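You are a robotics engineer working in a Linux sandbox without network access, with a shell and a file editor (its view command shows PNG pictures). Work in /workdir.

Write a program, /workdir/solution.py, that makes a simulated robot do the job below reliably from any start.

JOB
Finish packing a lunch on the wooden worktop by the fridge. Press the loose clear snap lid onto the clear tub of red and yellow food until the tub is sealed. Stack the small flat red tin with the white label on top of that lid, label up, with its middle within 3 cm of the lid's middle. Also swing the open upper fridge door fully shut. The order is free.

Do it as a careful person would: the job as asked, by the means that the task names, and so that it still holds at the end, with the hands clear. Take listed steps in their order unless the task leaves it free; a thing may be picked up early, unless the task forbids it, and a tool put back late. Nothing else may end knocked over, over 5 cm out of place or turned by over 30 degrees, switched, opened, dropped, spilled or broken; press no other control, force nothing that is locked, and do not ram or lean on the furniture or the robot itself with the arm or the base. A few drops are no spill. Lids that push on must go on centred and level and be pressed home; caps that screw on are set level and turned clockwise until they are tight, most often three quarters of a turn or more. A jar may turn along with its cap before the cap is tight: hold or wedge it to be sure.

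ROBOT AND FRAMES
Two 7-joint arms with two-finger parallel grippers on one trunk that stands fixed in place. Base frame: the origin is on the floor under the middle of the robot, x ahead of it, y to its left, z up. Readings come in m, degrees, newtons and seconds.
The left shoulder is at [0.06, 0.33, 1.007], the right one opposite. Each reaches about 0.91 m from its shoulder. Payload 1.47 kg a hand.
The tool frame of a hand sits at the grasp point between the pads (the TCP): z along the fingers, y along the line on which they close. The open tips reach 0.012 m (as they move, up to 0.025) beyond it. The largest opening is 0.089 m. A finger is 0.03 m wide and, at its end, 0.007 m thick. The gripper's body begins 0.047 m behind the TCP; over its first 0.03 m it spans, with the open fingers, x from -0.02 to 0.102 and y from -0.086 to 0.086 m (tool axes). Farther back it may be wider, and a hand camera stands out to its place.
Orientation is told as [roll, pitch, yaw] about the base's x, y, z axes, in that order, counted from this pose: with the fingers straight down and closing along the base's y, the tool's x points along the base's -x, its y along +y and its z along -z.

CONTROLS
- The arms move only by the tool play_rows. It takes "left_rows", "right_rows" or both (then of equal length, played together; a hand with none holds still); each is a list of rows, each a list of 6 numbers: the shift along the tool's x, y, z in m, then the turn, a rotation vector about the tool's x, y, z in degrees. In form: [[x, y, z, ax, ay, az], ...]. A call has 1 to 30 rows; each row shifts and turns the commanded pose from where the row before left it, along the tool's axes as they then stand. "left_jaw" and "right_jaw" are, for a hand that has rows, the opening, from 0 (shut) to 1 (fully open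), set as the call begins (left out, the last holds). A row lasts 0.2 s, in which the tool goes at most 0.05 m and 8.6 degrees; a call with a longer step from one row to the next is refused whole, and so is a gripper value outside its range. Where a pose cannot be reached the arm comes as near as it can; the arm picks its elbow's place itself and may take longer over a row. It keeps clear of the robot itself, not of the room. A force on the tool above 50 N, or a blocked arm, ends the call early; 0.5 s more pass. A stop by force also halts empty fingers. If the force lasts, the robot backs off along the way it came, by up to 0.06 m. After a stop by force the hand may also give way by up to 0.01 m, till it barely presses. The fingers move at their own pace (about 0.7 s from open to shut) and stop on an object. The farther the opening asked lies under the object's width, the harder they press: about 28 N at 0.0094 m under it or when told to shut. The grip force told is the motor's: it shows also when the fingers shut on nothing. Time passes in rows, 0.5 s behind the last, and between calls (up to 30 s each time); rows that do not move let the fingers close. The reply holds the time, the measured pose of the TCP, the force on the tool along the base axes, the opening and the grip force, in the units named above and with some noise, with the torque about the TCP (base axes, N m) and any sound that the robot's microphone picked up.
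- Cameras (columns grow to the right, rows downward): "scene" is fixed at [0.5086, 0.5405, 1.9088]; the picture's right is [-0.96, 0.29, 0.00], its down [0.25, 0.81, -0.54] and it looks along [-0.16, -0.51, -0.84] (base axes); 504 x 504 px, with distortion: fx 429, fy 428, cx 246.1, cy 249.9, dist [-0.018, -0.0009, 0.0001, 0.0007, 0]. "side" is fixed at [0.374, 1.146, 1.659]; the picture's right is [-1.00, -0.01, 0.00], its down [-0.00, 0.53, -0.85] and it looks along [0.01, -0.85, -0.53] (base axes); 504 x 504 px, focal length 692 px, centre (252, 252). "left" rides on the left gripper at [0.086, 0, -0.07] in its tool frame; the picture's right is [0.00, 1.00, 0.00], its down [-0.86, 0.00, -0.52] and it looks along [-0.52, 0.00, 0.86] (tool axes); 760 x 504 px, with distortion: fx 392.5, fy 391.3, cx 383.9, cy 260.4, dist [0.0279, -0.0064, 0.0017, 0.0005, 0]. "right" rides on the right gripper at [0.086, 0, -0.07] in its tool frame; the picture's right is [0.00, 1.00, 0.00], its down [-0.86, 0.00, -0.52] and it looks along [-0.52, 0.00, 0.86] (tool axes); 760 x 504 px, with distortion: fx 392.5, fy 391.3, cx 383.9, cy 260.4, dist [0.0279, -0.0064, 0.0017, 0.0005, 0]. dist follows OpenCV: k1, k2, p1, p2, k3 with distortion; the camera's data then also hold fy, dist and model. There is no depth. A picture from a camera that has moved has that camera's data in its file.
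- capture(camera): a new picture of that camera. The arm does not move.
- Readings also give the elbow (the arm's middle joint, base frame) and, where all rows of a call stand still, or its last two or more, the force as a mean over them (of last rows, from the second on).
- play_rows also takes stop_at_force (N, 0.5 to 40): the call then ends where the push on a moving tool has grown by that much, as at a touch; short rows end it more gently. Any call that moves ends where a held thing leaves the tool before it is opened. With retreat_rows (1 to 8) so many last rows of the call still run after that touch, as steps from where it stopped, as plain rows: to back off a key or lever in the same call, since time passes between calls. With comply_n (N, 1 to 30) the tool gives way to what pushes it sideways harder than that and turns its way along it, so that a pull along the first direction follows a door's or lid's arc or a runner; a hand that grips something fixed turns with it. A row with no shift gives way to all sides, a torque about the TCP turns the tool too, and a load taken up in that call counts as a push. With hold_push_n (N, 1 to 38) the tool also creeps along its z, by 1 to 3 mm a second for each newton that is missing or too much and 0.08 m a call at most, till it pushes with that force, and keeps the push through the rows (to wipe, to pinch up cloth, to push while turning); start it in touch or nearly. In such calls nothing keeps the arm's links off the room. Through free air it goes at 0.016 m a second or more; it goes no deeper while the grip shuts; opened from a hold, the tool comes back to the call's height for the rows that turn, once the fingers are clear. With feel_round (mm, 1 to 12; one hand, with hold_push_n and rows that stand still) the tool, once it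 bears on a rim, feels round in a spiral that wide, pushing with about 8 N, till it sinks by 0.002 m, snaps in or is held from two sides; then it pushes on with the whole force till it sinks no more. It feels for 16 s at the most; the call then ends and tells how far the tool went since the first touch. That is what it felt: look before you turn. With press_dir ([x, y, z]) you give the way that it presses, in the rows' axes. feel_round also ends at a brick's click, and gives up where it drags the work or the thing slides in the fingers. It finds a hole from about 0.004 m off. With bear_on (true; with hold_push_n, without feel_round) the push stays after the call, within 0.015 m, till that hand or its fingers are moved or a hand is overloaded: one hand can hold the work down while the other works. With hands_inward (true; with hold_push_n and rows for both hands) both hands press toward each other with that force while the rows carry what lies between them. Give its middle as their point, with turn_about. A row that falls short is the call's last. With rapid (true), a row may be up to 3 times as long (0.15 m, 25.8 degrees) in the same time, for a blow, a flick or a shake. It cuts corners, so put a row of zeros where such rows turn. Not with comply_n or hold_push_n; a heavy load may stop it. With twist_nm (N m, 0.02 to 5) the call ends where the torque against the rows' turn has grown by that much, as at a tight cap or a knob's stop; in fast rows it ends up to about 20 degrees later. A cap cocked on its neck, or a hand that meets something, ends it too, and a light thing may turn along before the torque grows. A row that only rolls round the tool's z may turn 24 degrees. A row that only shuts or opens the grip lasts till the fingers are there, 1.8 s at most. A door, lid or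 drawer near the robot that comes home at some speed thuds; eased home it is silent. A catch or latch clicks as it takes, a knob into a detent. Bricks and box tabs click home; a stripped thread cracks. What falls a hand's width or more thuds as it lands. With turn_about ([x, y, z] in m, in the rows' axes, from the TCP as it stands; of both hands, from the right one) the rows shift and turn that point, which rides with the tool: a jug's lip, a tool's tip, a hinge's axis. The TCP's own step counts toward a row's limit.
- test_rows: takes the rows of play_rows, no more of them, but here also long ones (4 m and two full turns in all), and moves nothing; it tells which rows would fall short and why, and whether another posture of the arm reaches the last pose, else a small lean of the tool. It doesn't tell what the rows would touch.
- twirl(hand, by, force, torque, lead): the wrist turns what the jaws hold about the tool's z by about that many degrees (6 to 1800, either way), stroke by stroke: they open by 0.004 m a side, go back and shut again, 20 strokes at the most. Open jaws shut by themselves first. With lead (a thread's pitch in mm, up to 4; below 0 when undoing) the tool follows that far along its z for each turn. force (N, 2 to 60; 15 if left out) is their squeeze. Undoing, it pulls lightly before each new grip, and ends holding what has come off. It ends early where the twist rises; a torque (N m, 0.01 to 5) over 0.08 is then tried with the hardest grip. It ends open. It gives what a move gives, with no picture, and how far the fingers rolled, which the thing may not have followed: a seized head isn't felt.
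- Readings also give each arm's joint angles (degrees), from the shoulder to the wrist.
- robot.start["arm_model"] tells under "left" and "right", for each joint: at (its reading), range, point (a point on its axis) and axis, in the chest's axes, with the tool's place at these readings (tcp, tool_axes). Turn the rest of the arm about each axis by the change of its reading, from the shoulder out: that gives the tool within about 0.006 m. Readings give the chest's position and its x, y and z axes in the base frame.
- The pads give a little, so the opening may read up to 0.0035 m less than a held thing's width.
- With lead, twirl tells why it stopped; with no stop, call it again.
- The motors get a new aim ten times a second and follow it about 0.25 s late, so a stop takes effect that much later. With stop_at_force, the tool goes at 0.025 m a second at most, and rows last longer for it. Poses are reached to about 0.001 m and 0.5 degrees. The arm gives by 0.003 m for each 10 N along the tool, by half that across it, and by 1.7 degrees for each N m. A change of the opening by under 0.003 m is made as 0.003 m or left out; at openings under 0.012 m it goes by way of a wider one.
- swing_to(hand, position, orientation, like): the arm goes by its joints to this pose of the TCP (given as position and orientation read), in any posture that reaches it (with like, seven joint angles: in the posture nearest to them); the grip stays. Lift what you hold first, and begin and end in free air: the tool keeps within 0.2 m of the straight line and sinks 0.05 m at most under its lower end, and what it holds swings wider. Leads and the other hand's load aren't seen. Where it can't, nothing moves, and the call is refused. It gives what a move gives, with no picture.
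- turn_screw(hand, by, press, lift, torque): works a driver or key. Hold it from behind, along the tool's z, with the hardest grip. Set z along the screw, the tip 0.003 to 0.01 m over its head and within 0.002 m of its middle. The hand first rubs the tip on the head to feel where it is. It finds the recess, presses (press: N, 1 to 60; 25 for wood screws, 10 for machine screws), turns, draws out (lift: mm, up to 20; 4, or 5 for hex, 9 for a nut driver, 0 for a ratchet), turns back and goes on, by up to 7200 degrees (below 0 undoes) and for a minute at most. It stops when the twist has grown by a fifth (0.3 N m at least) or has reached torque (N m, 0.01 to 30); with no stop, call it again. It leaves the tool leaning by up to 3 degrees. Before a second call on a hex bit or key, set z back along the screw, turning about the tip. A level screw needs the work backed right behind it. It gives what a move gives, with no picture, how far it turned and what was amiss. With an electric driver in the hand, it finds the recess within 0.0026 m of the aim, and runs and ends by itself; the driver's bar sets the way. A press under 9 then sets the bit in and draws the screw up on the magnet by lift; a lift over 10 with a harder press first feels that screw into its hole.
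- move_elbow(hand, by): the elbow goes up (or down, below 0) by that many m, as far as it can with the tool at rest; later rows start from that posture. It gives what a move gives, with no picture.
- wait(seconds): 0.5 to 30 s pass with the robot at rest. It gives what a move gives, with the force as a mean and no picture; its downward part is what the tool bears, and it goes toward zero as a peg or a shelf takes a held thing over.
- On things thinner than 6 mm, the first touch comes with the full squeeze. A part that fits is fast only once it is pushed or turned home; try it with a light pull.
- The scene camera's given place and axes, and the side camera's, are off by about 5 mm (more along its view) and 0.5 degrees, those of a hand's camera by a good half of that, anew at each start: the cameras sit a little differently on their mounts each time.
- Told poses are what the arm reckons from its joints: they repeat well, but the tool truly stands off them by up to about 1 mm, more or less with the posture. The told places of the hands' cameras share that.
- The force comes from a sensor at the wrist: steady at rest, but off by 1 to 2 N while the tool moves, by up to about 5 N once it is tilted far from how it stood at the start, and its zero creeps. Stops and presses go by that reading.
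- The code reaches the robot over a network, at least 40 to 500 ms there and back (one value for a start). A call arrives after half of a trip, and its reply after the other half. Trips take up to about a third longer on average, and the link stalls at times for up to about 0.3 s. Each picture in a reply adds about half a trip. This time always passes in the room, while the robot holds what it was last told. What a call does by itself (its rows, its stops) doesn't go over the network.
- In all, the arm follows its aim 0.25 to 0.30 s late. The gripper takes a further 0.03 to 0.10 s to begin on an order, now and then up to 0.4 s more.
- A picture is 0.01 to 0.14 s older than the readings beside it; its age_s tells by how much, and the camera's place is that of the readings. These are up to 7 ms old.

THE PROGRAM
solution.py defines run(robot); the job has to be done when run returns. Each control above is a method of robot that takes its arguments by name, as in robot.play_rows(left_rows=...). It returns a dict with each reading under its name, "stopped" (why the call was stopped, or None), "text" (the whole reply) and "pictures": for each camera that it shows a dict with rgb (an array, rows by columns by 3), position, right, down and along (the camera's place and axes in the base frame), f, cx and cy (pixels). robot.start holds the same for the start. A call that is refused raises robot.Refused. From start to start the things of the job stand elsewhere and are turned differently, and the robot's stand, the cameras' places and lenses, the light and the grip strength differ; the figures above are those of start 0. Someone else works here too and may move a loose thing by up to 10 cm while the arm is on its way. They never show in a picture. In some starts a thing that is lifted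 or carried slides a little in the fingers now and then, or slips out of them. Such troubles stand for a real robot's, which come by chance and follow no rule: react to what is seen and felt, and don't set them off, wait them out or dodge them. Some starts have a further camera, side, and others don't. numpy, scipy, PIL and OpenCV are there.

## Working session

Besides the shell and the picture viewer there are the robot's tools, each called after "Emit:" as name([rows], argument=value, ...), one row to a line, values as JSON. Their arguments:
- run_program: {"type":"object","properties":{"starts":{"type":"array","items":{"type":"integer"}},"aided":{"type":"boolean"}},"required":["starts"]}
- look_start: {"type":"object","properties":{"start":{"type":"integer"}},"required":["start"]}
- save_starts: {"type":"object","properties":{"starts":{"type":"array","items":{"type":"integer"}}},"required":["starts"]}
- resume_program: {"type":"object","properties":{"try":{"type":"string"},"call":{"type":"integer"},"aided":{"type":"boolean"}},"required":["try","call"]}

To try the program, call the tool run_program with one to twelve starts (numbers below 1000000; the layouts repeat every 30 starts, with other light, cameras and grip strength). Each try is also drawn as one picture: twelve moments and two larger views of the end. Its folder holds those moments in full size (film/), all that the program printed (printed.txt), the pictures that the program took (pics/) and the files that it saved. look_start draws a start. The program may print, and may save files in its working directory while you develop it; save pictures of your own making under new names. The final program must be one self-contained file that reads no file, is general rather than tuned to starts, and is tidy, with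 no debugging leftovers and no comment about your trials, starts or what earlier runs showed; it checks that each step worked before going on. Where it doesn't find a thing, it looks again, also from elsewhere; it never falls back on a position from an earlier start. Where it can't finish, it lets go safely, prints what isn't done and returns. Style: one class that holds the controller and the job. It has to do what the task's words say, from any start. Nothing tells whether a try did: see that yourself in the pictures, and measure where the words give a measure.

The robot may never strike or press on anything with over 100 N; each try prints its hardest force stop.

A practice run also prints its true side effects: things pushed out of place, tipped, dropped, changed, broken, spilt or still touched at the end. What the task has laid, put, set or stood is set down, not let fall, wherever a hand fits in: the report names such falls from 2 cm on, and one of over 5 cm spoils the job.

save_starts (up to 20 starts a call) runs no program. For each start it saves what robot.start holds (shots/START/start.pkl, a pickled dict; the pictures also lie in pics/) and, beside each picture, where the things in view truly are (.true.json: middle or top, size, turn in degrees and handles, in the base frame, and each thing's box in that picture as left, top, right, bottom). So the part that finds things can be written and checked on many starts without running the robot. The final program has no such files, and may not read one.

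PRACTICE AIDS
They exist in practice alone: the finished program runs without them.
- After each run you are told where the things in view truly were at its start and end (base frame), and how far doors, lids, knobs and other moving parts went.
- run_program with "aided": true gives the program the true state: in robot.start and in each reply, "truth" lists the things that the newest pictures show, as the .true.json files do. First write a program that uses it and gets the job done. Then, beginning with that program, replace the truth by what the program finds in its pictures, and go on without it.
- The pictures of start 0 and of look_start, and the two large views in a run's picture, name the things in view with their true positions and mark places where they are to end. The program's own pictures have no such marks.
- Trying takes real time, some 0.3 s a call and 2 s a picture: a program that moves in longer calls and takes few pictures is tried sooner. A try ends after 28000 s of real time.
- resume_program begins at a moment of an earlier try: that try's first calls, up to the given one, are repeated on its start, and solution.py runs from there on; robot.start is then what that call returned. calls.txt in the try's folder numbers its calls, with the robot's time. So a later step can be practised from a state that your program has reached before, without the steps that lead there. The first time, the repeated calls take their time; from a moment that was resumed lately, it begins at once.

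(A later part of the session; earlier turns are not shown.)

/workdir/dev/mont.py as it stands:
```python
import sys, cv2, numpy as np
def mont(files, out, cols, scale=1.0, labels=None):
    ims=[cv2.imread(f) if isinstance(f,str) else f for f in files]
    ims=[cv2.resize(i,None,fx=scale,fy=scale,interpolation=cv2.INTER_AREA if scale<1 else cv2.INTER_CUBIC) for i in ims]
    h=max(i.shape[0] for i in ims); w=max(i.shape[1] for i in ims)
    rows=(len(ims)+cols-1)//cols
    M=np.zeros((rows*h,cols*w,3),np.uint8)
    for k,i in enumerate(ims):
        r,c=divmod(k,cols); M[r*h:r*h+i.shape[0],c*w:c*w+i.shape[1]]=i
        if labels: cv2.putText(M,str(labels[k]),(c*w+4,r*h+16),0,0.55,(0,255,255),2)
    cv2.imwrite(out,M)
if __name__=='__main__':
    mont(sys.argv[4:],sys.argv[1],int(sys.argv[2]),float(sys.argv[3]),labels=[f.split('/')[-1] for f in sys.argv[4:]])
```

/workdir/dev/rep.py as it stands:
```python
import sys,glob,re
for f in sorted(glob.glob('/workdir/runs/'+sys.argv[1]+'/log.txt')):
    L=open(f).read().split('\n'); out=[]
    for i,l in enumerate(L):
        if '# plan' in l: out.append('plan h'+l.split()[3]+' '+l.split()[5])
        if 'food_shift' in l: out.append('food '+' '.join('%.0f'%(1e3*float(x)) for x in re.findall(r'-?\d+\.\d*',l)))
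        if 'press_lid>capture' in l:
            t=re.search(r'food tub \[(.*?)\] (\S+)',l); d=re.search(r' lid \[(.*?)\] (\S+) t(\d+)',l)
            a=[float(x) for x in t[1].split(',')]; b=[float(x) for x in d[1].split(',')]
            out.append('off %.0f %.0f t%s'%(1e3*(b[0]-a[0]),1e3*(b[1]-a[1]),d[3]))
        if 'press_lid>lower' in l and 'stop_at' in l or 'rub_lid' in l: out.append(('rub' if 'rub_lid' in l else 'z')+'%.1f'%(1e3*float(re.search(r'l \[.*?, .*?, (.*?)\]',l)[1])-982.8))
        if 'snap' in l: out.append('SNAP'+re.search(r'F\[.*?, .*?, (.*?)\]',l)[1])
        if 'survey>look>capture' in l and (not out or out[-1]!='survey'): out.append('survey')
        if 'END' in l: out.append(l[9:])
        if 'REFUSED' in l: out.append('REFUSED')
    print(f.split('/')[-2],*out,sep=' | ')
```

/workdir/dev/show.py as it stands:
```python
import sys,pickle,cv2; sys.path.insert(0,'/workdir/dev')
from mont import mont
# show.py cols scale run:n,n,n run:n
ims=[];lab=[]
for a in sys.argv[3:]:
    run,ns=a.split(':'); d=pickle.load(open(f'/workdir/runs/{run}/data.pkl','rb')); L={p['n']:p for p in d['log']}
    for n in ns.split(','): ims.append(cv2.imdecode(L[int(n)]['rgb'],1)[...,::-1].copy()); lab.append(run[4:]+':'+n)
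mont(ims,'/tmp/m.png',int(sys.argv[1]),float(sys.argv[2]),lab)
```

Emit:
run_program(starts=[121,122,123,124,125,126], aided=true)

```text
start 121: the program ran to its end; ended at 324 s after 170 calls; force stops 0; side effects: none; picture: runs/028_start121/film.png
truly, at the start (base frame, m): fridge door middle [0.704, -0.657, 1.262], turned to 35.0 degrees (shut 0.0, open 112.0); food tub middle [0.498, 0.137, 0.927], turned 105.0 degrees; tea tin middle [0.697, 0.056, 0.913], turned 13.0 degrees; lid middle [0.368, 0.297, 0.905], turned 45.0 degrees; bin bag roll middle [0.661, 0.329, 0.922], turned 135.0 degrees
truly, at the end (base frame, m): fridge door middle [0.791, -0.506, 1.262], turned to 0.0 degrees (shut 0.0, open 112.0); food tub middle [0.561, 0.151, 0.927], turned 105.0 degrees; tea tin middle [0.562, 0.152, 0.97], turned 12.0 degrees; lid middle [0.561, 0.151, 0.952], turned 104.0 degrees; bin bag roll middle [0.661, 0.329, 0.922], turned 135.0 degrees; utensil unit top drawer middle [0.54, 0.311, 0.767], slid to 0.0 (shut 0.0, open 0.384)
truly, parts that move: fridge door turns from 0 (shut) to 112 (open) degrees: 35 at the start, -0 to 35 on the way, 0 at the end; utensil unit top drawer slides from 0 (shut) to 384 (open) mm: 0 at the start, 0 to 0 on the way, 0 at the end; minute timer knob turns from 0 (shut) to 300 (open) degrees: 0 at the start, 0 to 0 on the way, 0 at the end; utensil unit middle drawer slides from 0 (shut) to 384 (open) mm: 0 at the start, 0 to 0 on the way, 0 at the end

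start 122: the program ran to its end; ended at 433 s after 235 calls; force stops 0; side effects: none; picture: runs/028_start122/film.png
truly, at the start (base frame, m): fridge door middle [0.669, -0.622, 1.262], turned to 35.0 degrees (shut 0.0, open 112.0); food tub middle [0.5, 0.21, 0.927], turned 167.0 degrees; tea tin middle [0.567, 0.015, 0.913], turned -165.0 degrees; lid middle [0.332, 0.332, 0.905], turned 45.0 degrees
truly, at the end (base frame, m): fridge door middle [0.755, -0.471, 1.262], turned to 0.0 degrees (shut 0.0, open 112.0); food tub middle [0.5, 0.21, 0.927], turned 167.0 degrees; tea tin middle [0.498, 0.209, 0.97], turned -164.0 degrees; lid middle [0.5, 0.21, 0.952], turned -13.0 degrees; bin bag roll middle [0.672, 0.361, 0.922], turned 135.0 degrees
truly, parts that move: fridge door turns from 0 (shut) to 112 (open) degrees: 35 at the start, -0 to 35 on the way, 0 at the end
Setback (shut the fridge door): the door did not stay shut
Setback (shut the fridge door): the open door was not found
NOT DONE (shut the fridge door): the door did not stay shut
Setback (stack the tin): the tin is not to be seen where it was
Setback (stack the tin): the tin is not to be seen where it was
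Setback (stack the tin): the tin is not to be seen where it was
Setback (stack the tin): the tin is not to be seen where it was
NOT DONE (stack the tin): the tin is not to be seen where it was

start 123: the program ran to its end; ended at 215 s after 126 calls; force stops 0; side effects: none; picture: runs/028_start123/film.png
truly, at the start (base frame, m): fridge door middle [0.634, -0.587, 1.262], turned to 35.0 degrees (shut 0.0, open 112.0); food tub middle [0.473, 0.319, 0.927], turned -136.0 degrees; tea tin middle [0.588, 0.229, 0.913], turned 178.0 degrees; lid middle [0.297, 0.368, 0.905], turned 45.0 degrees; caddy lid middle [0.697, 0.279, 0.968], turned 45.0 degrees
truly, at the end (base frame, m): fridge door middle [0.72, -0.436, 1.262], turned to -0.0 degrees (shut 0.0, open 112.0); food tub middle [0.478, 0.315, 0.927], turned -136.0 degrees; tea tin middle [0.478, 0.315, 0.97], turned 178.0 degrees; lid middle [0.478, 0.315, 0.952], turned 44.0 degrees; bin bag roll middle [0.569, 0.421, 0.922], turned 135.0 degrees; caddy lid middle [0.697, 0.279, 0.968], turned 45.0 degrees; utensil unit top drawer middle [0.469, 0.381, 0.767], slid to 0.0 (shut 0.0, open 0.384); tea bag caddy middle [0.697, 0.279, 0.931], turned 45.0 degrees
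truly, parts that move: fridge door turns from 0 (shut) to 112 (open) degrees: 35 at the start, -0 to 35 on the way, -0 at the end; utensil unit top drawer slides from 0 (shut) to 384 (open) mm: 0 at the start, 0 to 0 on the way, 0 at the end; minute timer knob turns from 0 (shut) to 300 (open) degrees: 0 at the start, 0 to 0 on the way, 0 at the end; utensil unit middle drawer slides from 0 (shut) to 384 (open) mm: 0 at the start, 0 to 0 on the way, 0 at the end; contact grill lid turns from 0 (shut) to 98 (open) degrees: -0 at the start, -0 to -0 on the way, -0 at the end; warming drawer knob turns from 0 (shut) to 80 (open) degrees: -0 at the start, -0 to -0 on the way, -0 at the end

start 124: the program ran to its end; ended at 359 s after 164 calls; force stops 0; side effects: none; picture: runs/028_start124/film.png
truly, at the start (base frame, m): fridge door middle [0.634, -0.587, 1.262], turned to 35.0 degrees (shut 0.0, open 112.0); food tub middle [0.46, 0.239, 0.927], turned 124.0 degrees; tea tin middle [0.607, 0.129, 0.913], turned -45.0 degrees; lid middle [0.297, 0.368, 0.905], turned 45.0 degrees; bin bag roll middle [0.586, 0.345, 0.922], turned 135.0 degrees; caddy lid middle [0.713, 0.203, 0.968], turned 45.0 degrees; tea bag caddy middle [0.713, 0.203, 0.931], turned 45.0 degrees
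truly, at the end (base frame, m): fridge door middle [0.72, -0.436, 1.262], turned to 0.0 degrees (shut 0.0, open 112.0); food tub middle [0.46, 0.239, 0.927], turned 124.0 degrees; tea tin middle [0.461, 0.241, 0.97], turned -45.0 degrees; lid middle [0.46, 0.239, 0.952], turned -55.0 degrees; bin bag roll middle [0.586, 0.345, 0.922], turned 135.0 degrees; utensil unit top drawer middle [0.469, 0.381, 0.767], slid to 0.0 (shut 0.0, open 0.384); caddy lid middle [0.713, 0.203, 0.968], turned 45.0 degrees
truly, parts that move: fridge door turns from 0 (shut) to 112 (open) degrees: 35 at the start, -0 to 35 on the way, 0 at the end; utensil unit top drawer slides from 0 (shut) to 384 (open) mm: 0 at the start, 0 to 0 on the way, 0 at the end; utensil unit middle drawer slides from 0 (shut) to 384 (open) mm: 0 at the start, 0 to 0 on the way, 0 at the end; minute timer knob turns from 0 (shut) to 300 (open) degrees: 0 at the start, 0 to 0 on the way, 0 at the end; warming drawer knob turns from 0 (shut) to 80 (open) degrees: 0 at the start, 0 to 0 on the way, 0 at the end

start 125: the program ran to its end; ended at 496 s after 303 calls; force stops 0; side effects: none; picture: runs/028_start125/film.png
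truly, at the start (base frame, m): fridge door middle [0.634, -0.587, 1.262], turned to 35.0 degrees (shut 0.0, open 112.0); food tub middle [0.461, 0.25, 0.927], turned 101.0 degrees; tea tin middle [0.653, 0.213, 0.913], turned -47.0 degrees; lid middle [0.297, 0.368, 0.905], turned 45.0 degrees
truly, at the end (base frame, m): fridge door middle [0.72, -0.436, 1.262], turned to 0.0 degrees (shut 0.0, open 112.0); food tub middle [0.461, 0.25, 0.927], turned 101.0 degrees; tea tin middle [0.463, 0.251, 0.97], turned -47.0 degrees; lid middle [0.461, 0.25, 0.952], turned 101.0 degrees; bin bag roll middle [0.633, 0.392, 0.922], turned 135.0 degrees
truly, parts that move: fridge door turns from 0 (shut) to 112 (open) degrees: 35 at the start, -0 to 35 on the way, 0 at the end; contact grill lid turns from 0 (shut) to 98 (open) degrees: -0 at the start, -0 to -0 on the way, -0 at the end; contact grill dial turns from 0 (shut) to 160 (open) degrees: 0 at the start, 0 to 0 on the way, 0 at the end
Setback (stack the tin): the lid is not to be seen where it was
Setback (stack the tin): the lid or the tin could not be measured
Setback (stack the tin): the tin or the lid could not be measured
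Setback (stack the tin): the lid or the tin could not be measured
NOT DONE (stack the tin): the lid or the tin could not be measured

start 126: the program ran to its end; ended at 211 s after 118 calls; force stops 0; side effects: none; picture: runs/028_start126/film.png
truly, at the start (base frame, m): fridge door middle [0.669, -0.622, 1.262], turned to 35.0 degrees (shut 0.0, open 112.0); food tub middle [0.489, 0.239, 0.927], turned -149.0 degrees; tea tin middle [0.588, -0.014, 0.913], turned 121.0 degrees; lid middle [0.332, 0.332, 0.905], turned 45.0 degrees
truly, at the end (base frame, m): fridge door middle [0.755, -0.471, 1.262], turned to -0.0 degrees (shut 0.0, open 112.0); food tub middle [0.49, 0.238, 0.927], turned -148.0 degrees; tea tin middle [0.491, 0.237, 0.97], turned 121.0 degrees; lid middle [0.49, 0.238, 0.952], turned 32.0 degrees; bin bag roll middle [0.603, 0.387, 0.922], turned 135.0 degrees; caddy lid middle [0.73, 0.246, 0.968], turned 45.0 degrees
truly, parts that move: fridge door turns from 0 (shut) to 112 (open) degrees: 35 at the start, -0 to 35 on the way, -0 at the end; contact grill lid turns from 0 (shut) to 98 (open) degrees: -0 at the start, -0 to -0 on the way, -0 at the end; minute timer knob turns from 0 (shut) to 300 (open) degrees: 0 at the start, 0 to 0 on the way, 0 at the end; warming drawer knob turns from 0 (shut) to 80 (open) degrees: -0 at the start, -0 to -0 on the way, -0 at the end
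```

```bash
cd /workdir; python dev/rep.py '028*'; grep -n 'see_door' runs/028_start122/log.txt | grep -v swing | cut -c1-70; grep 'search tin\|refine.*tin\|release_tin>lower' runs/028_start122/log.txt | cut -c1-130 | head -14; echo; grep -A22 'bring_tin_over' runs/028_start125/log.txt | grep -v swing_to | head -30 | sed 's/attempt>stack_tin>//; s/food tub.*//' | cut -c1-140
```

```text
028_start121 | survey | plan h0.09 45>105 | food 51 18 64 13 | plan h0.09 45>105 | food 0 6 1 -0 | off 0 0 t0 | z0.1 | SNAP24.5 | 629 s
028_start122 | survey | plan h0.062 135>77 | food 30 96 -1 -1 | off 0 -1 t0 | z0.0 | SNAP26.8 | survey | 879 s
028_start123 | survey | plan h0.09 45>44 | food 3 3 1 -0 | off -2 -3 t2 | z1.8 | rub1.5 | rub-0.8 | SNAP19.4 | 400 s
028_start124 | survey | plan h0.09 45>43 | plan h0.062 133>34 | food -3 3 1 -1 | off 0 0 t0 | z-0.8 | SNAP27.9 | 681 s
028_start125 | survey | plan h0.09 45>64 | plan h0.09 64>101 | food 27 -54 -0 -0 | off 0 0 t0 | z-0.3 | SNAP19.0 | survey | 1032 s
028_start126 | survey | plan h0.09 45>32 | food -3 -21 0 0 | off -1 -2 t2 | z1.6 | rub-1.0 | SNAP25.2 | 395 s
19:10 attempt>shut_door>see_door>look>capture left food tub [0.5, 0.21
20:   # see_door 33.26923076923077
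32:22 attempt>shut_door>see_door>look>capture left food tub [0.5, 0.21
33:   # see_door 11.0
52:33 attempt>shut_door>see_door>look>capture left food tub [0.5, 0.21
53:   # see_door None
72:44 attempt>shut_door>see_door>look>capture left food tub [0.5, 0.21
73:   # see_door 10.5
   # search tin [0.569 0.022 0.9  ] 16.1 score 0.63
   # refine lid [0.3326 0.3327 0.9   ] 45.2 c0.99 tub [0.5009 0.2112 0.9   ] 167.1 c1.00 tin [0.5687 0.0192 0.9   ] 15.2 c0.74 wor
   # search tin [0.5686 0.0185 0.9   ] 16.1 score 0.82
   # refine lid [0.3326 0.3332 0.9   ] 45.1 c1.00 tub [0.5007 0.2113 0.9   ] 167.0 c1.00 tin [0.5681 0.019  0.9   ] 15.0 c0.82 wor
   # search tin [0.5682 0.0185 0.9   ] 16.1 score 0.82
   # refine lid [0.3327 0.333  0.9   ] 45.3 c1.00 tub [0.501  0.2113 0.9   ] 167.1 c1.00 tin [0.5686 0.0193 0.9   ] 15.2 c0.74 wor
   # search tin [0.5685 0.0184 0.9   ] 16.1 score 0.82
   # refine lid [0.33   0.3302 0.9   ] 45.2 c0.82 tub [0.501  0.2114 0.9   ] 167.1 c1.00 tin [0.5689 0.0192 0.9   ] 15.3 c0.85 wor
   # search tin [0.5659 0.0162 0.9   ] 16.1 score 0.78
   # refine lid [0.5006 0.2106 0.9488] 166.8 c1.00 tin [0.5678 0.0181 0.9   ] 15.2 c0.96
   # search tin [0.5678 0.0181 0.9   ] 16.1 score 0.81
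147 t279 attempt>stack_tin>release_tin>lower>move play_rows {'stop_at_force': 3} l [0.4994, 0.21, 0.985] F[0.0, 0.5, 0.3] o0.0459 
   # search tin [0.5636 0.2196 0.9582] 75.2 score 0.17
   # search tin [0.5266 0.6516 0.9   ] 37.6 score 0.11

139 t244 bring_tin_over>move play_rows  l [0.6528, 0.2122, 1.0082] F[-0.2, -0.1, -0.1] o0.0660   
140 t248 bring_tin_over>move play_rows  l [0.4619, 0.25, 1.0088] F[0.2, 0.2, 0.1] o0.0660   
141 capture left 
142 capture scene 
   # search lid [0.4674 0.2441 0.9488] 92.2 score 0.09
143 t251 release_tin>lower>move play_rows {'stop_at_force': 3} l [0.4621, 0.2498, 0.9818] F[0.2, -0.2, 0.7] o0.0660 stopped in row 9 (left h
144 t253 release_tin>set_jaw>move play_rows  l [0.4621, 0.2498, 0.9818] F[-0.1, -0.2, 0.6] o0.0780   
145 t254 release_tin>move play_rows  l [0.4617, 0.2501, 1.0416] F[-0.1, -0.1, 0.4] o0.0780   
146 t257 attempt>survey>set_jaw>move play_rows  l [0.4617, 0.2501, 1.0417] F[-0.1, -0.2, 0.3] o0.0000   
148 attempt>survey>look>capture left 
150 attempt>survey>look>capture left 
153 attempt>survey>look>capture left 
   # search worktop [0.4816 0.3339 0.9   ] 45.5 score 0.62
   # search lid [0.1276 0.5169 0.9   ] 46.1 score 0.14
   # search tub [0.8266 0.2409 0.9   ] 41.8 score 0.28
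   # search tin [0.4786 0.6789 0.9   ] 123.5 score 0.12
   # search roll [0.6376 0.3969 0.9   ] 135.4 score 0.88
   # search caddy [0.7546 0.2499 0.9   ] 44.2 score 0.48
   # search lid [0.4606 0.2499 0.9488] 100.6 score 0.54
   # search tin [0.4636 0.2499 0.9582] 134.3 score 0.46
```

```bash
cd /workdir; grep -A12 'release_tin>move' runs/028_start122/log.txt | grep capture | cut -c1-50; grep 'refine\|search' runs/028_start125/log.txt | tail -9 | cut -c1-130; grep capture runs/028_start125/log.txt | tail -4 | cut -c1-60; grep 'tub_below' runs/028_*/log.txt | cut -d' ' -f1,3 | tr '\n' ' '; python dev/show.py 4 0.55 028_start122:10,22,33,44,152,155 028_start125:141,142
```

```text
152 attempt>stack_tin>measure>look>capture left fo
155 attempt>stack_tin>measure>look>capture left fo
157 attempt>stack_tin>measure>look>capture left fo
160 attempt>stack_tin>measure>look>capture left fo
   # search lid [0.4603 0.2502 0.9488] 100.6 score 0.50
   # search tin [0.4633 0.2502 0.9582] 134.3 score 0.46
   # refine lid [0.4613 0.2503 0.9488] 101.0 c1.00 tin [0.4639 0.2523 0.9582] 133.0 c1.00 worktop [0.4812 0.3343 0.9   ] 45.2 c0.8
   # search lid [0.4613 0.2503 0.9488] 100.6 score 0.47
   # search tin [0.5869 0.3753 0.9582] 139.7 score 0.27
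   # search lid [0.4613 0.2503 0.9488] 100.6 score 0.47
   # search tin [0.6529 0.2523 0.9582] 91.3 score 0.32
   # search lid [0.4613 0.2503 0.9488] 100.6 score 0.40
   # search tin [0.6679 0.3513 0.9582] 134.3 score 0.34
291 attempt>stack_tin>measure>look>capture left food tub [0.
295 attempt>stack_tin>measure>look>capture left food tub [0.
298 attempt>stack_tin>measure>look>capture left food tub [0.
300 attempt>stack_tin>measure>look>capture left food tub [0.
runs/028_start121/log.txt:57 left runs/028_start121/log.txt:58 right runs/028_start121/log.txt:108 left runs/028_start121/log.txt:109 right runs/028_start122/log.txt:101 left runs/028_start122/log.txt:102 right runs/028_start123/log.txt:62 left runs/028_start123/log.txt:63 right runs/028_start124/log.txt:99 left runs/028_start124/log.txt:100 right runs/028_start125/log.txt:95 left runs/028_start125/log.txt:96 right runs/028_start126/log.txt:56 left runs/028_start126/log.txt:57 right 
```

```bash
cd /workdir && wc -l src/*.py && cat src/a_head.py src/b_arm.py src/c_cam.py
```

```text
  183 src/a_head.py
  269 src/b_arm.py
   65 src/c_cam.py
  168 src/d_see.py
  160 src/e_look.py
  256 src/f_lid.py
  132 src/g_tin.py
 1233 total
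"""Seal the food tub, stack the tin on it and shut the upper fridge door.

The lid is wider than the jaws, so both hands squeeze it between their
fingertips and lay it on the tub; one fingertip then rubs it into its seat
and presses it home.
Lengths are in metres and angles in degrees; poses are 4 x 4 matrices.
"""
import itertools

import cv2
import numpy as np
from scipy.ndimage import map_coordinates
from scipy.optimize import least_squares
from scipy.spatial.transform import Rotation

HANDS = ("left", "right")
UP = np.array([0.0, 0.0, 1.0])
DOWN = np.diag([1.0, -1.0, -1.0])
CAMERA_MOUNT = np.array([0.086, 0.0, -0.07])
OPENING = 0.089
COLUMN_SPHERES, FINGER_SPHERES = 6, 14    # the first and the last of those that cover an arm
ELBOW_UP = np.array([0.0, 10.0, 0.0, 90.0, 0.0, 80.0, 0.0])

# Length, width and height of the things.
SIZE = {
    "lid": (0.180, 0.124, 0.0094),
    "tub": (0.171, 0.118, 0.053),
    "tin": (0.066, 0.046, 0.026),
    "roll": (0.160, 0.050, 0.045),
    "caddy": (0.128, 0.128, 0.074),
}

# What the cameras look for: half length and half width of an outline, its
# corner radius, its level above the thing's foot, and the mix of log red,
# green and blue that is greater inside it than around it.
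WARM, PALE, GREEN, BLUE, WOOD = (1, 0, -1), (-1, 0, 1), (-1, 1, 0), (0, 0, 1), (1.5, 0, -1)
OUTLINE = {
    "worktop": (0.2063, 0.3232, 0.03, -0.0007, WOOD),
    "lid": (0.0899, 0.0620, 0.03, 0.008, PALE),
    "tub": (0.0807, 0.0554, 0.025, 0.030, WARM),      # the food's surface
    "tin": (0.0293, 0.0206, 0.005, 0.025, BLUE),      # the label
    "roll": (0.080, 0.026, 0.008, 0.024, GREEN),
    "caddy": (0.064, 0.064, 0.025, 0.072, WARM),      # its lid
}

LEAST_SCORE = {"worktop": 0.15, "lid": 0.25, "tub": 0.3, "tin": 0.22, "roll": 0.5, "caddy": 0.25}
# Sets of views over the worktop: the spot looked at, the camera's side and its slant.
SURVEY_VIEWS = [
    [(-0.035, -0.01, 180, 22), (-0.035, -0.01, 270, 16), (-0.035, -0.01, 0, 4)],
    [(-0.05, 0.15, 180, 12), (-0.05, 0.12, 0, 0), (-0.05, -0.15, 150, 20), (-0.05, -0.12, 60, 10)],
]

# The furniture's spans in the worktop's frame: origin in the middle of its
# top, x from the front edge toward the hob, y away from the fridge.
WORKTOP_HEIGHT = 0.9
WORKTOP = ((-0.207, 0.207), (-0.324, 0.324), (-0.9, 0.0))
FURNITURE = [
    ((-0.41, 0.4), (-1.07, -0.394), (-0.9, 1.0)),      # fridge
    ((0.20, 0.7), (-0.4, 0.6), (-0.9, 0.14)),          # hob and grill
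    ((-1.5, -1.055), (-0.59, 1.2), (0.47, 1.3)),       # wall cupboards
    ((-1.7, -0.955), (-0.59, 1.2), (-0.9, 0.02)),      # counter behind the robot
]
HINGE = (-0.387, -1.0025)
# The door in its own frame: x from the hinge to the free edge, y outward.
DOOR_WIDTH, DOOR_FACE, DOOR_BOTTOM = 0.582, 0.02, -0.22
DOOR = [
    ((0.0, DOOR_WIDTH), (-0.05, DOOR_FACE), (DOOR_BOTTOM, 0.95)),
    ((0.03, 0.55), (-0.16, -0.05), (DOOR_BOTTOM, 0.95)),     # shelves
    ((0.528, 0.558), (DOOR_FACE, 0.088), (-0.15, 0.2)),      # handle
]

# Holding the lid: the left hand is a fork with two contacts, the right one is shut.
LID_JAWS = {"left": 0.045, "right": 0.0}
LID_SIDE = {"left": 1, "right": -1}
LID_WAYS = {  # the wrist's lean along and across the squeeze, and the camera's side
    "left": list(itertools.product(((0, 0), (6, 0)), (0, 180))),
    "right": list(itertools.product(itertools.product((-3, -11, -19), (-35, -22, -10, 0, 10, 22, 35)), (90, 270))),
}
SEAT_HEIGHT = 0.0488      # of the lid's lower edge, lying loose on the tub
CARRY_HEIGHT = 0.085
SQUEEZE, PRESS = 11.0, 47.0
GIVE = 0.0003             # of an arm along its tool, or of both across theirs, per newton
TIN_PLAY = 0.012          # how much wider than the tin the jaws open


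def shift(x=0.0, y=0.0, z=0.0):
    pose = np.eye(4)
    pose[:3, 3] = x, y, z
    return pose


def turn(axis, degrees):
    pose = np.eye(4)
    pose[:3, :3] = Rotation.from_euler(axis, degrees, degrees=True).as_matrix()
    return pose


def flat(x, y, z, yaw):
    return shift(x, y, z) @ turn("z", yaw)


def yaw_of(pose):
    return np.degrees(np.arctan2(pose[..., 1, 0], pose[..., 0, 0]))


def heading(degrees):
    return np.array([np.cos(np.radians(degrees)), np.sin(np.radians(degrees))])


def wrap(degrees, period=360.0):
    return (degrees + period / 2) % period - period / 2


def apply(pose, points):
    return np.asarray(points) @ pose[:3, :3].T + pose[:3, 3]


def tool_pose(numbers):
    """Poses from (x, y, z, the wrist's lean toward x and y, the camera's side)."""
    numbers = np.asarray(numbers, float)
    rows = numbers.reshape(-1, 6)
    lean = Rotation.from_rotvec(np.c_[-rows[:, 4], rows[:, 3], 0 * rows[:, 3]], degrees=True)
    roll = Rotation.from_rotvec(np.outer(rows[:, 5], UP), degrees=True)
    poses = np.tile(np.eye(4), (len(rows), 1, 1))
    poses[:, :3, :3] = (lean * roll).as_matrix() @ DOWN
    poses[:, :3, 3] = rows[:, :3]
    return poses.reshape(numbers.shape[:-1] + (4, 4))


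def tool_numbers(pose):
    """The inverse of tool_pose, for one pose."""
    wrist = -pose[:3, 2]
    side = np.hypot(*wrist[:2])
    lean = wrist[:2] / max(side, 1e-9) * np.degrees(np.arctan2(side, wrist[2]))
    upright = np.linalg.inv(tool_pose([0, 0, 0, *lean, 0]) @ turn("x", 180)) @ pose
    return np.r_[pose[:3, 3], lean, yaw_of(upright)]


def step_between(a, b):
    """The row (shift and rotation vector in a's axes) that leads from a to b."""
    change = np.linalg.inv(a) @ b
    return np.r_[change[:3, 3], Rotation.from_matrix(change[:3, :3]).as_rotvec(degrees=True)]


def stepped(pose, row):
    change = shift(*row[:3])
    change[:3, :3] = Rotation.from_rotvec(row[3:], degrees=True).as_matrix()
    return pose @ change


def block(frame, spans):
    """A box as (pose of its middle, half sizes) from its spans in a frame."""
    spans = np.array(spans, float)
    return frame @ shift(*spans.mean(1)), np.ptp(spans, axis=1) / 2


def tip_reach(opening):
    """How far the fingertips stand beyond the TCP."""
    return float(np.interp(opening, [0, 0.03, 0.0535, 0.07, 0.08, 0.089],
                           [0.0246, 0.0246, 0.0225, 0.0192, 0.016, 0.012]))


def fingertips(opening):
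    """Points that fill the fingers' ends, in the tool's frame."""
    tip, half = tip_reach(opening), opening / 2 + 0.007
    return np.mgrid[-0.015:0.015:21j, -half:half:5j, tip - 0.012:tip:9j].reshape(3, -1).T


def raised(pose):
    """A thing's pose when it is lifted straight up for carrying."""
    return shift(z=WORKTOP_HEIGHT + CARRY_HEIGHT - pose[2, 3]) @ pose


def between(a, b, count):
    """Level poses from a (left out) to b, turning the shorter way."""
    return [flat(*(a[:3, 3] + share * (b[:3, 3] - a[:3, 3])), yaw_of(a) + share * wrap(yaw_of(b) - yaw_of(a)))
            for share in np.arange(1, count + 1) / count]


class Setback(Exception):
    """A step went wrong; it can be tried again after a fresh look."""


class LunchPacker:
    def __init__(self, robot):
        self.robot = robot
        self.state = dict(robot.start)
        self.heard = ""
        self.random = np.random.default_rng(0)
        self.arms = {hand: self.arm_model(hand) for hand in HANDS}
        self.mount = {camera: np.zeros(6) for camera in HANDS + ("scene", "side")}
        self.worktop = None
        self.door_angle = None
        self.things = {}
        self.close_ups = {}
        self.surveyed = False

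    # ------------------------------------------------------------ the arms

    def arm_model(self, hand):
        """Joint axes at the start, and spheres that cover each link."""
        told = self.state["arm_model"][hand]
        chest = shift(*self.state["chest position"])
        chest[:3, :3] = np.array(self.state["chest axes"]).T
        point = apply(chest, told["point"])
        axis = np.array(told["axis"]) @ chest[:3, :3].T
        axis /= np.linalg.norm(axis, axis=1, keepdims=True)
        tool = shift(*told["tcp"])
        tool[:3, :3] = np.array(told["tool_axes"]).T
        tool = chest @ tool
        fore = axis[4] * np.sign(axis[4] @ (point[4] - point[3]))
        upper = point[2] - point[1]
        capsules = [  # link, both ends, radius, number of spheres
            (0, point[0] - 0.25 * UP, point[0], 0.068, 4),
            (1, point[1] - 0.04 * axis[1], point[1] + 0.07 * axis[1], 0.075, 2),
            (2, point[1] + 0.25 * upper + 0.04 * axis[1], point[1] + 0.5 * upper, 0.062, 2),
            (3, point[1] + 0.7 * upper, point[3], 0.06, 2),
            (4, point[3] - 0.06 * axis[3], point[4] - 0.25 * fore - 0.02 * axis[3], 0.058, 3),
            (5, point[4] - 0.21 * fore, point[4] - 0.16 * fore, 0.052, 2),
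            (5, point[4] - 0.1 * fore + 0.03 * axis[5], point[4] + 0.065 * axis[5], 0.048, 3),
            (6, point[4], apply(tool, [0, 0, -0.247]), 0.052, 2),
            (7, apply(tool, [0, 0, -0.2]), apply(tool, [0, 0, -0.12]), 0.044, 3),
        ]
        spheres = [(link, *centre, radius + 0.012) for link, a, b, radius, count in capsules
                   for centre in np.linspace(a, b, count)]
        for *centre, radius in [(0, 0.025, -0.085, 0.033), (0, -0.025, -0.085, 0.033),
                                (0.086, 0, -0.078, 0.025), (0.055, 0, -0.11, 0.018),
                                (-0.05, 0.022, -0.115, 0.027), (-0.05, -0.022, -0.115, 0.027)]:
            spheres.append((7, *apply(tool, centre), radius + 0.005))
        spheres = np.array(spheres)
        return dict(at=np.array(told["at"], float), limits=np.array(told["range"], float),
                    point=point, axis=axis, tool=tool, link=spheres[:, 0].astype(int),
                    centre=spheres[:, 1:4], radius=spheres[:, 4])

    def links(self, hand, joints):
        """How each link has moved since the start: N x 8 poses for N postures."""
        arm = self.arms[hand]
        angles = np.radians(joints - arm["at"])
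        own = np.tile(np.eye(4), angles.shape + (1, 1))
        spin = Rotation.from_rotvec((angles[..., None] * arm["axis"]).reshape(-1, 3))
        own[..., :3, :3] = spin.as_matrix().reshape(angles.shape + (3, 3))
        own[..., :3, 3] = arm["point"] - np.einsum("njab,jb->nja", own[..., :3, :3], arm["point"])
        moved = [np.broadcast_to(np.eye(4), (len(joints), 4, 4))]
        for joint in range(7):
            moved.append(moved[-1] @ own[:, joint])
        return np.stack(moved, 1)

    def follow(self, hand, joints, paths):
        """Postures along N x K poses, and which of the N paths the arm can follow."""
        arm = self.arms[hand]
        joints = np.broadcast_to(joints, (len(paths), 7))
        low, high = arm["limits"].T
        postures, able = [], np.ones(len(paths), bool)
        for goal in paths.transpose(1, 0, 2, 3):
            for _ in range(4):
                moved = self.links(hand, joints)
                tool = moved[:, 7] @ arm["tool"]
                spin = Rotation.from_matrix(goal[:, :3, :3] @ tool[:, :3, :3].transpose(0, 2, 1))
                error = np.c_[goal[:, :3, 3] - tool[:, :3, 3], 0.3 * spin.as_rotvec()]
                axis = np.einsum("njab,jb->nja", moved[:, :7, :3, :3], arm["axis"])
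                point = np.einsum("njab,jb->nja", moved[:, :7, :3, :3], arm["point"]) + moved[:, :7, :3, 3]
                lever = np.concatenate([np.cross(axis, tool[:, None, :3, 3] - point), 0.3 * axis], 2)
                change = np.degrees(lever @ np.linalg.solve(
                    lever.transpose(0, 2, 1) @ lever + 1e-4 * np.eye(6), error[..., None]))[..., 0]
                change /= np.maximum(1, np.abs(change).max(1, keepdims=True) / 20)
                joints = np.clip(joints + change, low, high)
            able &= np.linalg.norm(error, axis=1) < 0.002
            able &= np.minimum(joints - low, high - joints).min(1) > 3
            able &= np.linalg.norm(point[:, 4] - point[:, 1], axis=1) < 0.632
            postures.append(joints)
        return np.stack(postures, 1), able

    def postures(self, hand, paths):
        """As follow, but beginning in the elbow-up posture at each path's first pose."""
        arm = self.arms[hand]
        first = paths[:, 0]
        joints = np.tile(ELBOW_UP, (len(paths), 1))
        start = (self.links(hand, joints)[:, 7] @ arm["tool"])[:, :2, 3] - arm["point"][0, :2]
        end = (first @ shift(z=-0.3))[:, :2, 3] - arm["point"][0, :2]
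        swing = np.degrees(np.arctan2(end[:, 1], end[:, 0]) - np.arctan2(start[:, 1], start[:, 0]))
        joints[:, 0] += wrap(swing) * np.sign(arm["axis"][0, 2])
        tool = self.links(hand, joints)[:, 7] @ arm["tool"]
        lead = np.array([tool_pose(np.r_[tool_numbers(goal)[:5], tool_numbers(now)[5]]) for goal, now in zip(first, tool)])
        joints = self.follow(hand, joints, np.repeat(lead[:, None], 3, 1))[0][:, -1]
        roll = yaw_of(np.linalg.inv(lead) @ first) * np.sign(arm["axis"][6] @ arm["tool"][:3, 2])
        joints[:, 6] = wrap(joints[:, 6] + roll)
        return self.follow(hand, joints, paths)

    def body(self, hand, postures, opening):
        """Spheres (x, y, z, radius) that cover the arm, its fingers last."""
        arm = self.arms[hand]
        moved = self.links(hand, postures.reshape(-1, 7))
        half, tip = opening / 2, tip_reach(opening)
        fingers = np.array([(x, side * (half + out), z, radius) for side in (-1, 1) for x, out, z, radius in [
            (0, 0.014, tip - 0.072, 0.026), (0, 0.008, tip - 0.043, 0.019),
            (-0.008, 0.004, tip - 0.022, 0.01), (0.008, 0.004, tip - 0.022, 0.01),
            (-0.01, 0.003, tip - 0.005, 0.007), (0, 0.003, tip - 0.005, 0.007),
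            (0.01, 0.003, tip - 0.005, 0.007)]])
        link = np.r_[arm["link"], [7] * len(fingers)]
        centre = np.r_[arm["centre"], apply(arm["tool"], fingers[:, :3])]
        moved = moved[:, link]
        centre = np.einsum("nsab,sb->nsa", moved[..., :3, :3], centre) + moved[..., :3, 3]
        radius = np.broadcast_to(np.r_[arm["radius"], fingers[:, 3]], centre.shape[:2])
        return np.dstack([centre, radius]).reshape(postures.shape[:-1] + (-1, 4))

    def body_now(self, hand):
        return self.body(hand, self.joints(hand), self.state[hand + "_opening"])

    def door_frame(self, angle):
        """The door's frame; its y axis points out of the outer face."""
        return self.worktop @ flat(*HINGE, 0, 90 + angle)

    def obstacles(self, without=(), only=None):
        boxes = [("furniture", block(self.worktop, spans)) for spans in FURNITURE]
        boxes.append(("worktop", block(self.worktop, WORKTOP)))
        if self.door_angle is not None:
            boxes += [("door", block(self.door_frame(self.door_angle), spans)) for spans in DOOR]
        boxes += [(name, (pose @ shift(z=SIZE[name][2] / 2), np.array(SIZE[name]) / 2))
                  for name, pose in self.things.items()]
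        return [box for name, box in boxes if name not in without and only in (None, name)]

    @staticmethod
    def room_gap(body, boxes, first=COLUMN_SPHERES):
        """The least distance between the boxes and a body's spheres, by default from its upper arm on."""
        body = body[..., first:, :]
        gap = np.full(body.shape[:-1], np.inf)
        for pose, half in boxes:
            out = np.abs((body[..., :3] - pose[:3, 3]) @ pose[:3, :3]) - half
            gap = np.minimum(gap, np.linalg.norm(np.maximum(out, 0), axis=-1) + np.minimum(out.max(-1), 0))
        return (gap - body[..., 3]).min(-1)

    @staticmethod
    def body_gap(a, b):
        """The least distance between two bodies."""
        square = ((a[..., :, None, :3] ** 2).sum(-1) + (b[..., None, :, :3] ** 2).sum(-1)
                  - 2 * a[..., :3] @ np.swapaxes(b[..., :3], -1, -2))
        return (np.sqrt(np.maximum(square, 0)) - a[..., :, None, 3] - b[..., None, :, 3]).min((-1, -2))

    def own_gap(self, hand, body):
        """The least distance from a hand to its own arm's column and upper arm."""
        link = self.arms[hand]["link"]
        return self.body_gap(body[..., :np.sum(link <= 2), :], body[..., np.sum(link <= 5):, :])

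    # -------------------------------------------------------------- moving

    def pose(self, hand):
        pose = shift(*self.state[hand + "_position"])
        spin = Rotation.from_euler("xyz", self.state[hand + "_orientation"], degrees=True)
        pose[:3, :3] = spin.as_matrix() @ np.diag([-1.0, 1.0, -1.0])
        return pose

    def joints(self, hand):
        return np.array(self.state[hand + "_joint angles"], float)

    def force(self, hand):
        return np.array(self.state[hand + "_contact_force"], float)

    def call(self, control, **arguments):
        """Runs a control, keeps its readings and tells why it stopped, if it did."""
        reply = getattr(self.robot, control)(**arguments)
        self.state.update(reply)
        self.heard += str(reply.get("heard") or "")
        return reply["stopped"]

    def move(self, paths, stride=0.04, jaws=None, rest=1, **options):
        """Takes each hand through its list of poses, the hands keeping step."""
        last = {hand: self.pose(hand) for hand in paths}
        rows = {hand: [] for hand in paths}
        for goals in zip(*paths.values()):
            steps = [step_between(last[hand], goal) for hand, goal in zip(paths, goals)]
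            count = max(max(np.linalg.norm(step[:3]) / stride, np.linalg.norm(step[3:]) / 8) for step in steps)
            count = max(1, int(np.ceil(count)))
            for hand, step in zip(paths, steps):
                way = [stepped(last[hand], step * k / count) for k in range(count + 1)]
                rows[hand] += [step_between(a, b).tolist() for a, b in zip(way, way[1:])]
                last[hand] = way[-1]
        for hand in paths:
            rows[hand] += [[0.0] * 6] * rest
        options.update({hand + "_jaw": float(opening / OPENING) for hand, opening in (jaws or {}).items()})
        for first in range(0, len(rows[hand]), 30):
            stopped = self.call("play_rows", **options,
                                **{hand + "_rows": rows[hand][first:first + 30] for hand in paths})
            if stopped:
                return stopped
        return None

    def set_jaw(self, hand, opening):
        if abs(self.state[hand + "_opening"] - opening) > 0.002:
            self.move({hand: [self.pose(hand)]}, jaws={hand: opening}, rest=4)

    def lower(self, hand, free, further):
        """Lowers a hand through free air and then on until it touches; tells whether it did."""
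        if free:
            self.move({hand: [shift(z=-free) @ self.pose(hand)]}, stride=0.015)
        return bool(self.move({hand: [shift(z=-further) @ self.pose(hand)]}, stride=0.004, stop_at_force=3))

    def find_route(self, hand, goal):
        """Postures that lead to the posture `goal`, clear of the room and the other arm; or None."""
        other, boxes = self.body_now(HANDS[hand == "left"]), self.obstacles()

        def gaps(postures):
            body = self.body(hand, postures, self.state[hand + "_opening"])
            return np.min([self.room_gap(body, boxes), self.body_gap(body, other) + 0.015,
                           self.own_gap(hand, body) + 0.02], axis=0)

        line = np.linspace(self.joints(hand), goal, 4)
        wanted = min(0.03, gaps(line[[0, -1]]).min() - 0.002)
        low, high = self.arms[hand]["limits"].T
        best, best_merit, best_gap = line, -np.inf, -np.inf
        for count, spread in [(1, 0)] + [(80, spread) for spread in (10, 25, 25, 10, 40, 25, 10, 5)]:
            corners = np.repeat(best[None], count, 0)
            corners[:, 1:3] += self.random.normal(0, spread, (count, 2, 7)) * [1, 1, 0.3, 1, 0.5, 1, 1]
            corners[:, 1:3] = np.clip(corners[:, 1:3], low + 5, high - 5)
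            ways = np.linspace(corners[:, :-1], corners[:, 1:], 14, axis=2)
            gap = gaps(ways).reshape(count, -1)
            length = np.linalg.norm(np.diff(corners, axis=1), axis=2).sum(1)
            merit = np.minimum(gap.min(1), wanted) + np.minimum(gap, 0.03).mean(1) - 3e-5 * length
            if merit.max() > best_merit:
                best, best_merit, best_gap = corners[merit.argmax()], merit.max(), gap[merit.argmax()].min()
            if best_gap >= wanted:
                return best[[-1]] if count == 1 else best[1:]
        return best[1:] if best_gap >= min(wanted, 0.003) else None

    def swing(self, hand, posture):
        """Goes to a posture along the straight line in joint space, in moderate pieces."""
        start = self.joints(hand)
        pieces = int(np.abs((posture - start) * [1, 1, 1, 1, 1, 1, 0.5]).max() // 50) + 1
        for joints in np.linspace(start, posture, pieces + 1)[1:]:
            pose = self.links(hand, joints[None])[0, 7] @ self.arms[hand]["tool"]
            spin = Rotation.from_matrix(pose[:3, :3] @ np.diag([-1.0, 1.0, -1.0]))
            if self.call("swing_to", hand=hand, position=pose[:3, 3].tolist(), like=joints.tolist(),
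                         orientation=spin.as_euler("xyz", degrees=True).tolist()):
                raise Setback(f"the {hand} arm met something on its way")

    def travel(self, hand, *goals):
        """Goes through free air to the first of the poses that can be reached; tells whether it did."""
        postures, able = self.postures(hand, np.array(goals)[:, None])
        for goal in postures[able, 0]:
            body = self.body(hand, goal, self.state[hand + "_opening"])
            if self.room_gap(body, self.obstacles()) < 0 or self.own_gap(hand, body) < -0.015:
                continue
            for _ in range(2):
                route = self.find_route(hand, goal)
                if route is None:
                    break
                try:
                    for posture in route:
                        self.swing(hand, posture)
                    return True
                except self.robot.Refused:
                    continue
        return False
    # ------------------------------------------------------------- cameras

    def camera_pose(self, picture, mount=None):
        """Where a picture was taken from, with the camera's mount corrected."""
        pose = shift(*picture["position"])
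        pose[:3, :3] = np.array([picture["right"], picture["down"], picture["along"]]).T
        return stepped(pose, self.mount[picture["camera"]] if mount is None else mount)

    @staticmethod
    def lens(picture):
        matrix = np.array([[picture["f"], 0, picture["cx"]],
                           [0, picture.get("fy", picture["f"]), picture["cy"]], [0, 0, 1.0]])
        return matrix, np.array(picture.get("dist", [0] * 5), float)

    def project(self, picture, points):
        """The pixels (column, row) of points; far outside for those out of view."""
        local = apply(np.linalg.inv(self.camera_pose(picture)), points)
        x, y = np.moveaxis(local[..., :2] / np.maximum(local[..., 2:], 1e-3), -1, 0)
        matrix, (k1, k2, p1, p2, k3) = self.lens(picture)
        square = np.minimum(x * x + y * y, 3.0)
        radial = 1 + square * (k1 + square * (k2 + square * k3))
        bent = np.stack([x * radial + 2 * p1 * x * y + p2 * (square + 2 * x * x),
                         y * radial + 2 * p2 * x * y + p1 * (square + 2 * y * y)], -1)
        pixels = bent * np.diag(matrix)[:2] + matrix[:2, 2]
        pixels[local[..., 2] < 0.01] = -1e4
        return np.clip(pixels, -1e4, 1e4)

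    def sample(self, picture, layer, points):
        """A layer's values where points appear; NaN where they are hidden."""
        where = np.moveaxis(self.project(picture, points), -1, 0)[::-1]
        values = map_coordinates(layer, where, order=1)
        return np.where(map_coordinates(picture["clear"], where, order=0) > 0, values, np.nan)

    def prepare(self, camera, picture):
        """Adds to a picture where the robot hides the view, and its log colours."""
        picture = dict(picture, camera=camera)
        clear = np.zeros(picture["rgb"].shape[:2], np.uint8)
        clear[3:-3, 3:-3] = 1
        inverse = np.linalg.inv(self.camera_pose(picture))
        for hand in HANDS:
            body = self.body_now(hand)
            if hand == camera:
                body = body[self.arms[hand]["link"].size:][::-1]
                body = np.r_[body, self.body_now(hand)[:np.sum(self.arms[hand]["link"] <= 4)]]
            for (column, row), depth, radius in zip(self.project(picture, body[:, :3]),
                                                    apply(inverse, body[:, :3])[:, 2], body[:, 3]):
                if depth > 0.03:
                    cv2.circle(clear, (int(column), int(row)), int(picture["f"] * radius / depth) + 3, 0, -1)
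        picture["clear"] = clear
        picture["log"] = np.log(cv2.GaussianBlur(picture["rgb"].astype(np.float32), (0, 0), 0.7) + 10)
        return picture

    def capture(self, camera):
        return self.prepare(camera, self.robot.capture(camera=camera)["pictures"][camera])

    def viewpoint(self, spot, side, distance, slant):
        """The tool pose whose camera stands on one side of a spot and looks at it.

        `slant` is the angle of the line of sight from the vertical; the spot
        appears above the picture's middle, clear of the fingers.
        """
        pose = tool_pose([0, 0, 0, *((slant - 24) * heading(side)), side])
        sight = np.r_[np.sin(np.radians(slant)) * heading(side), np.cos(np.radians(slant))]
        return shift(*(spot + distance * sight - pose[:3, :3] @ CAMERA_MOUNT)) @ pose
```

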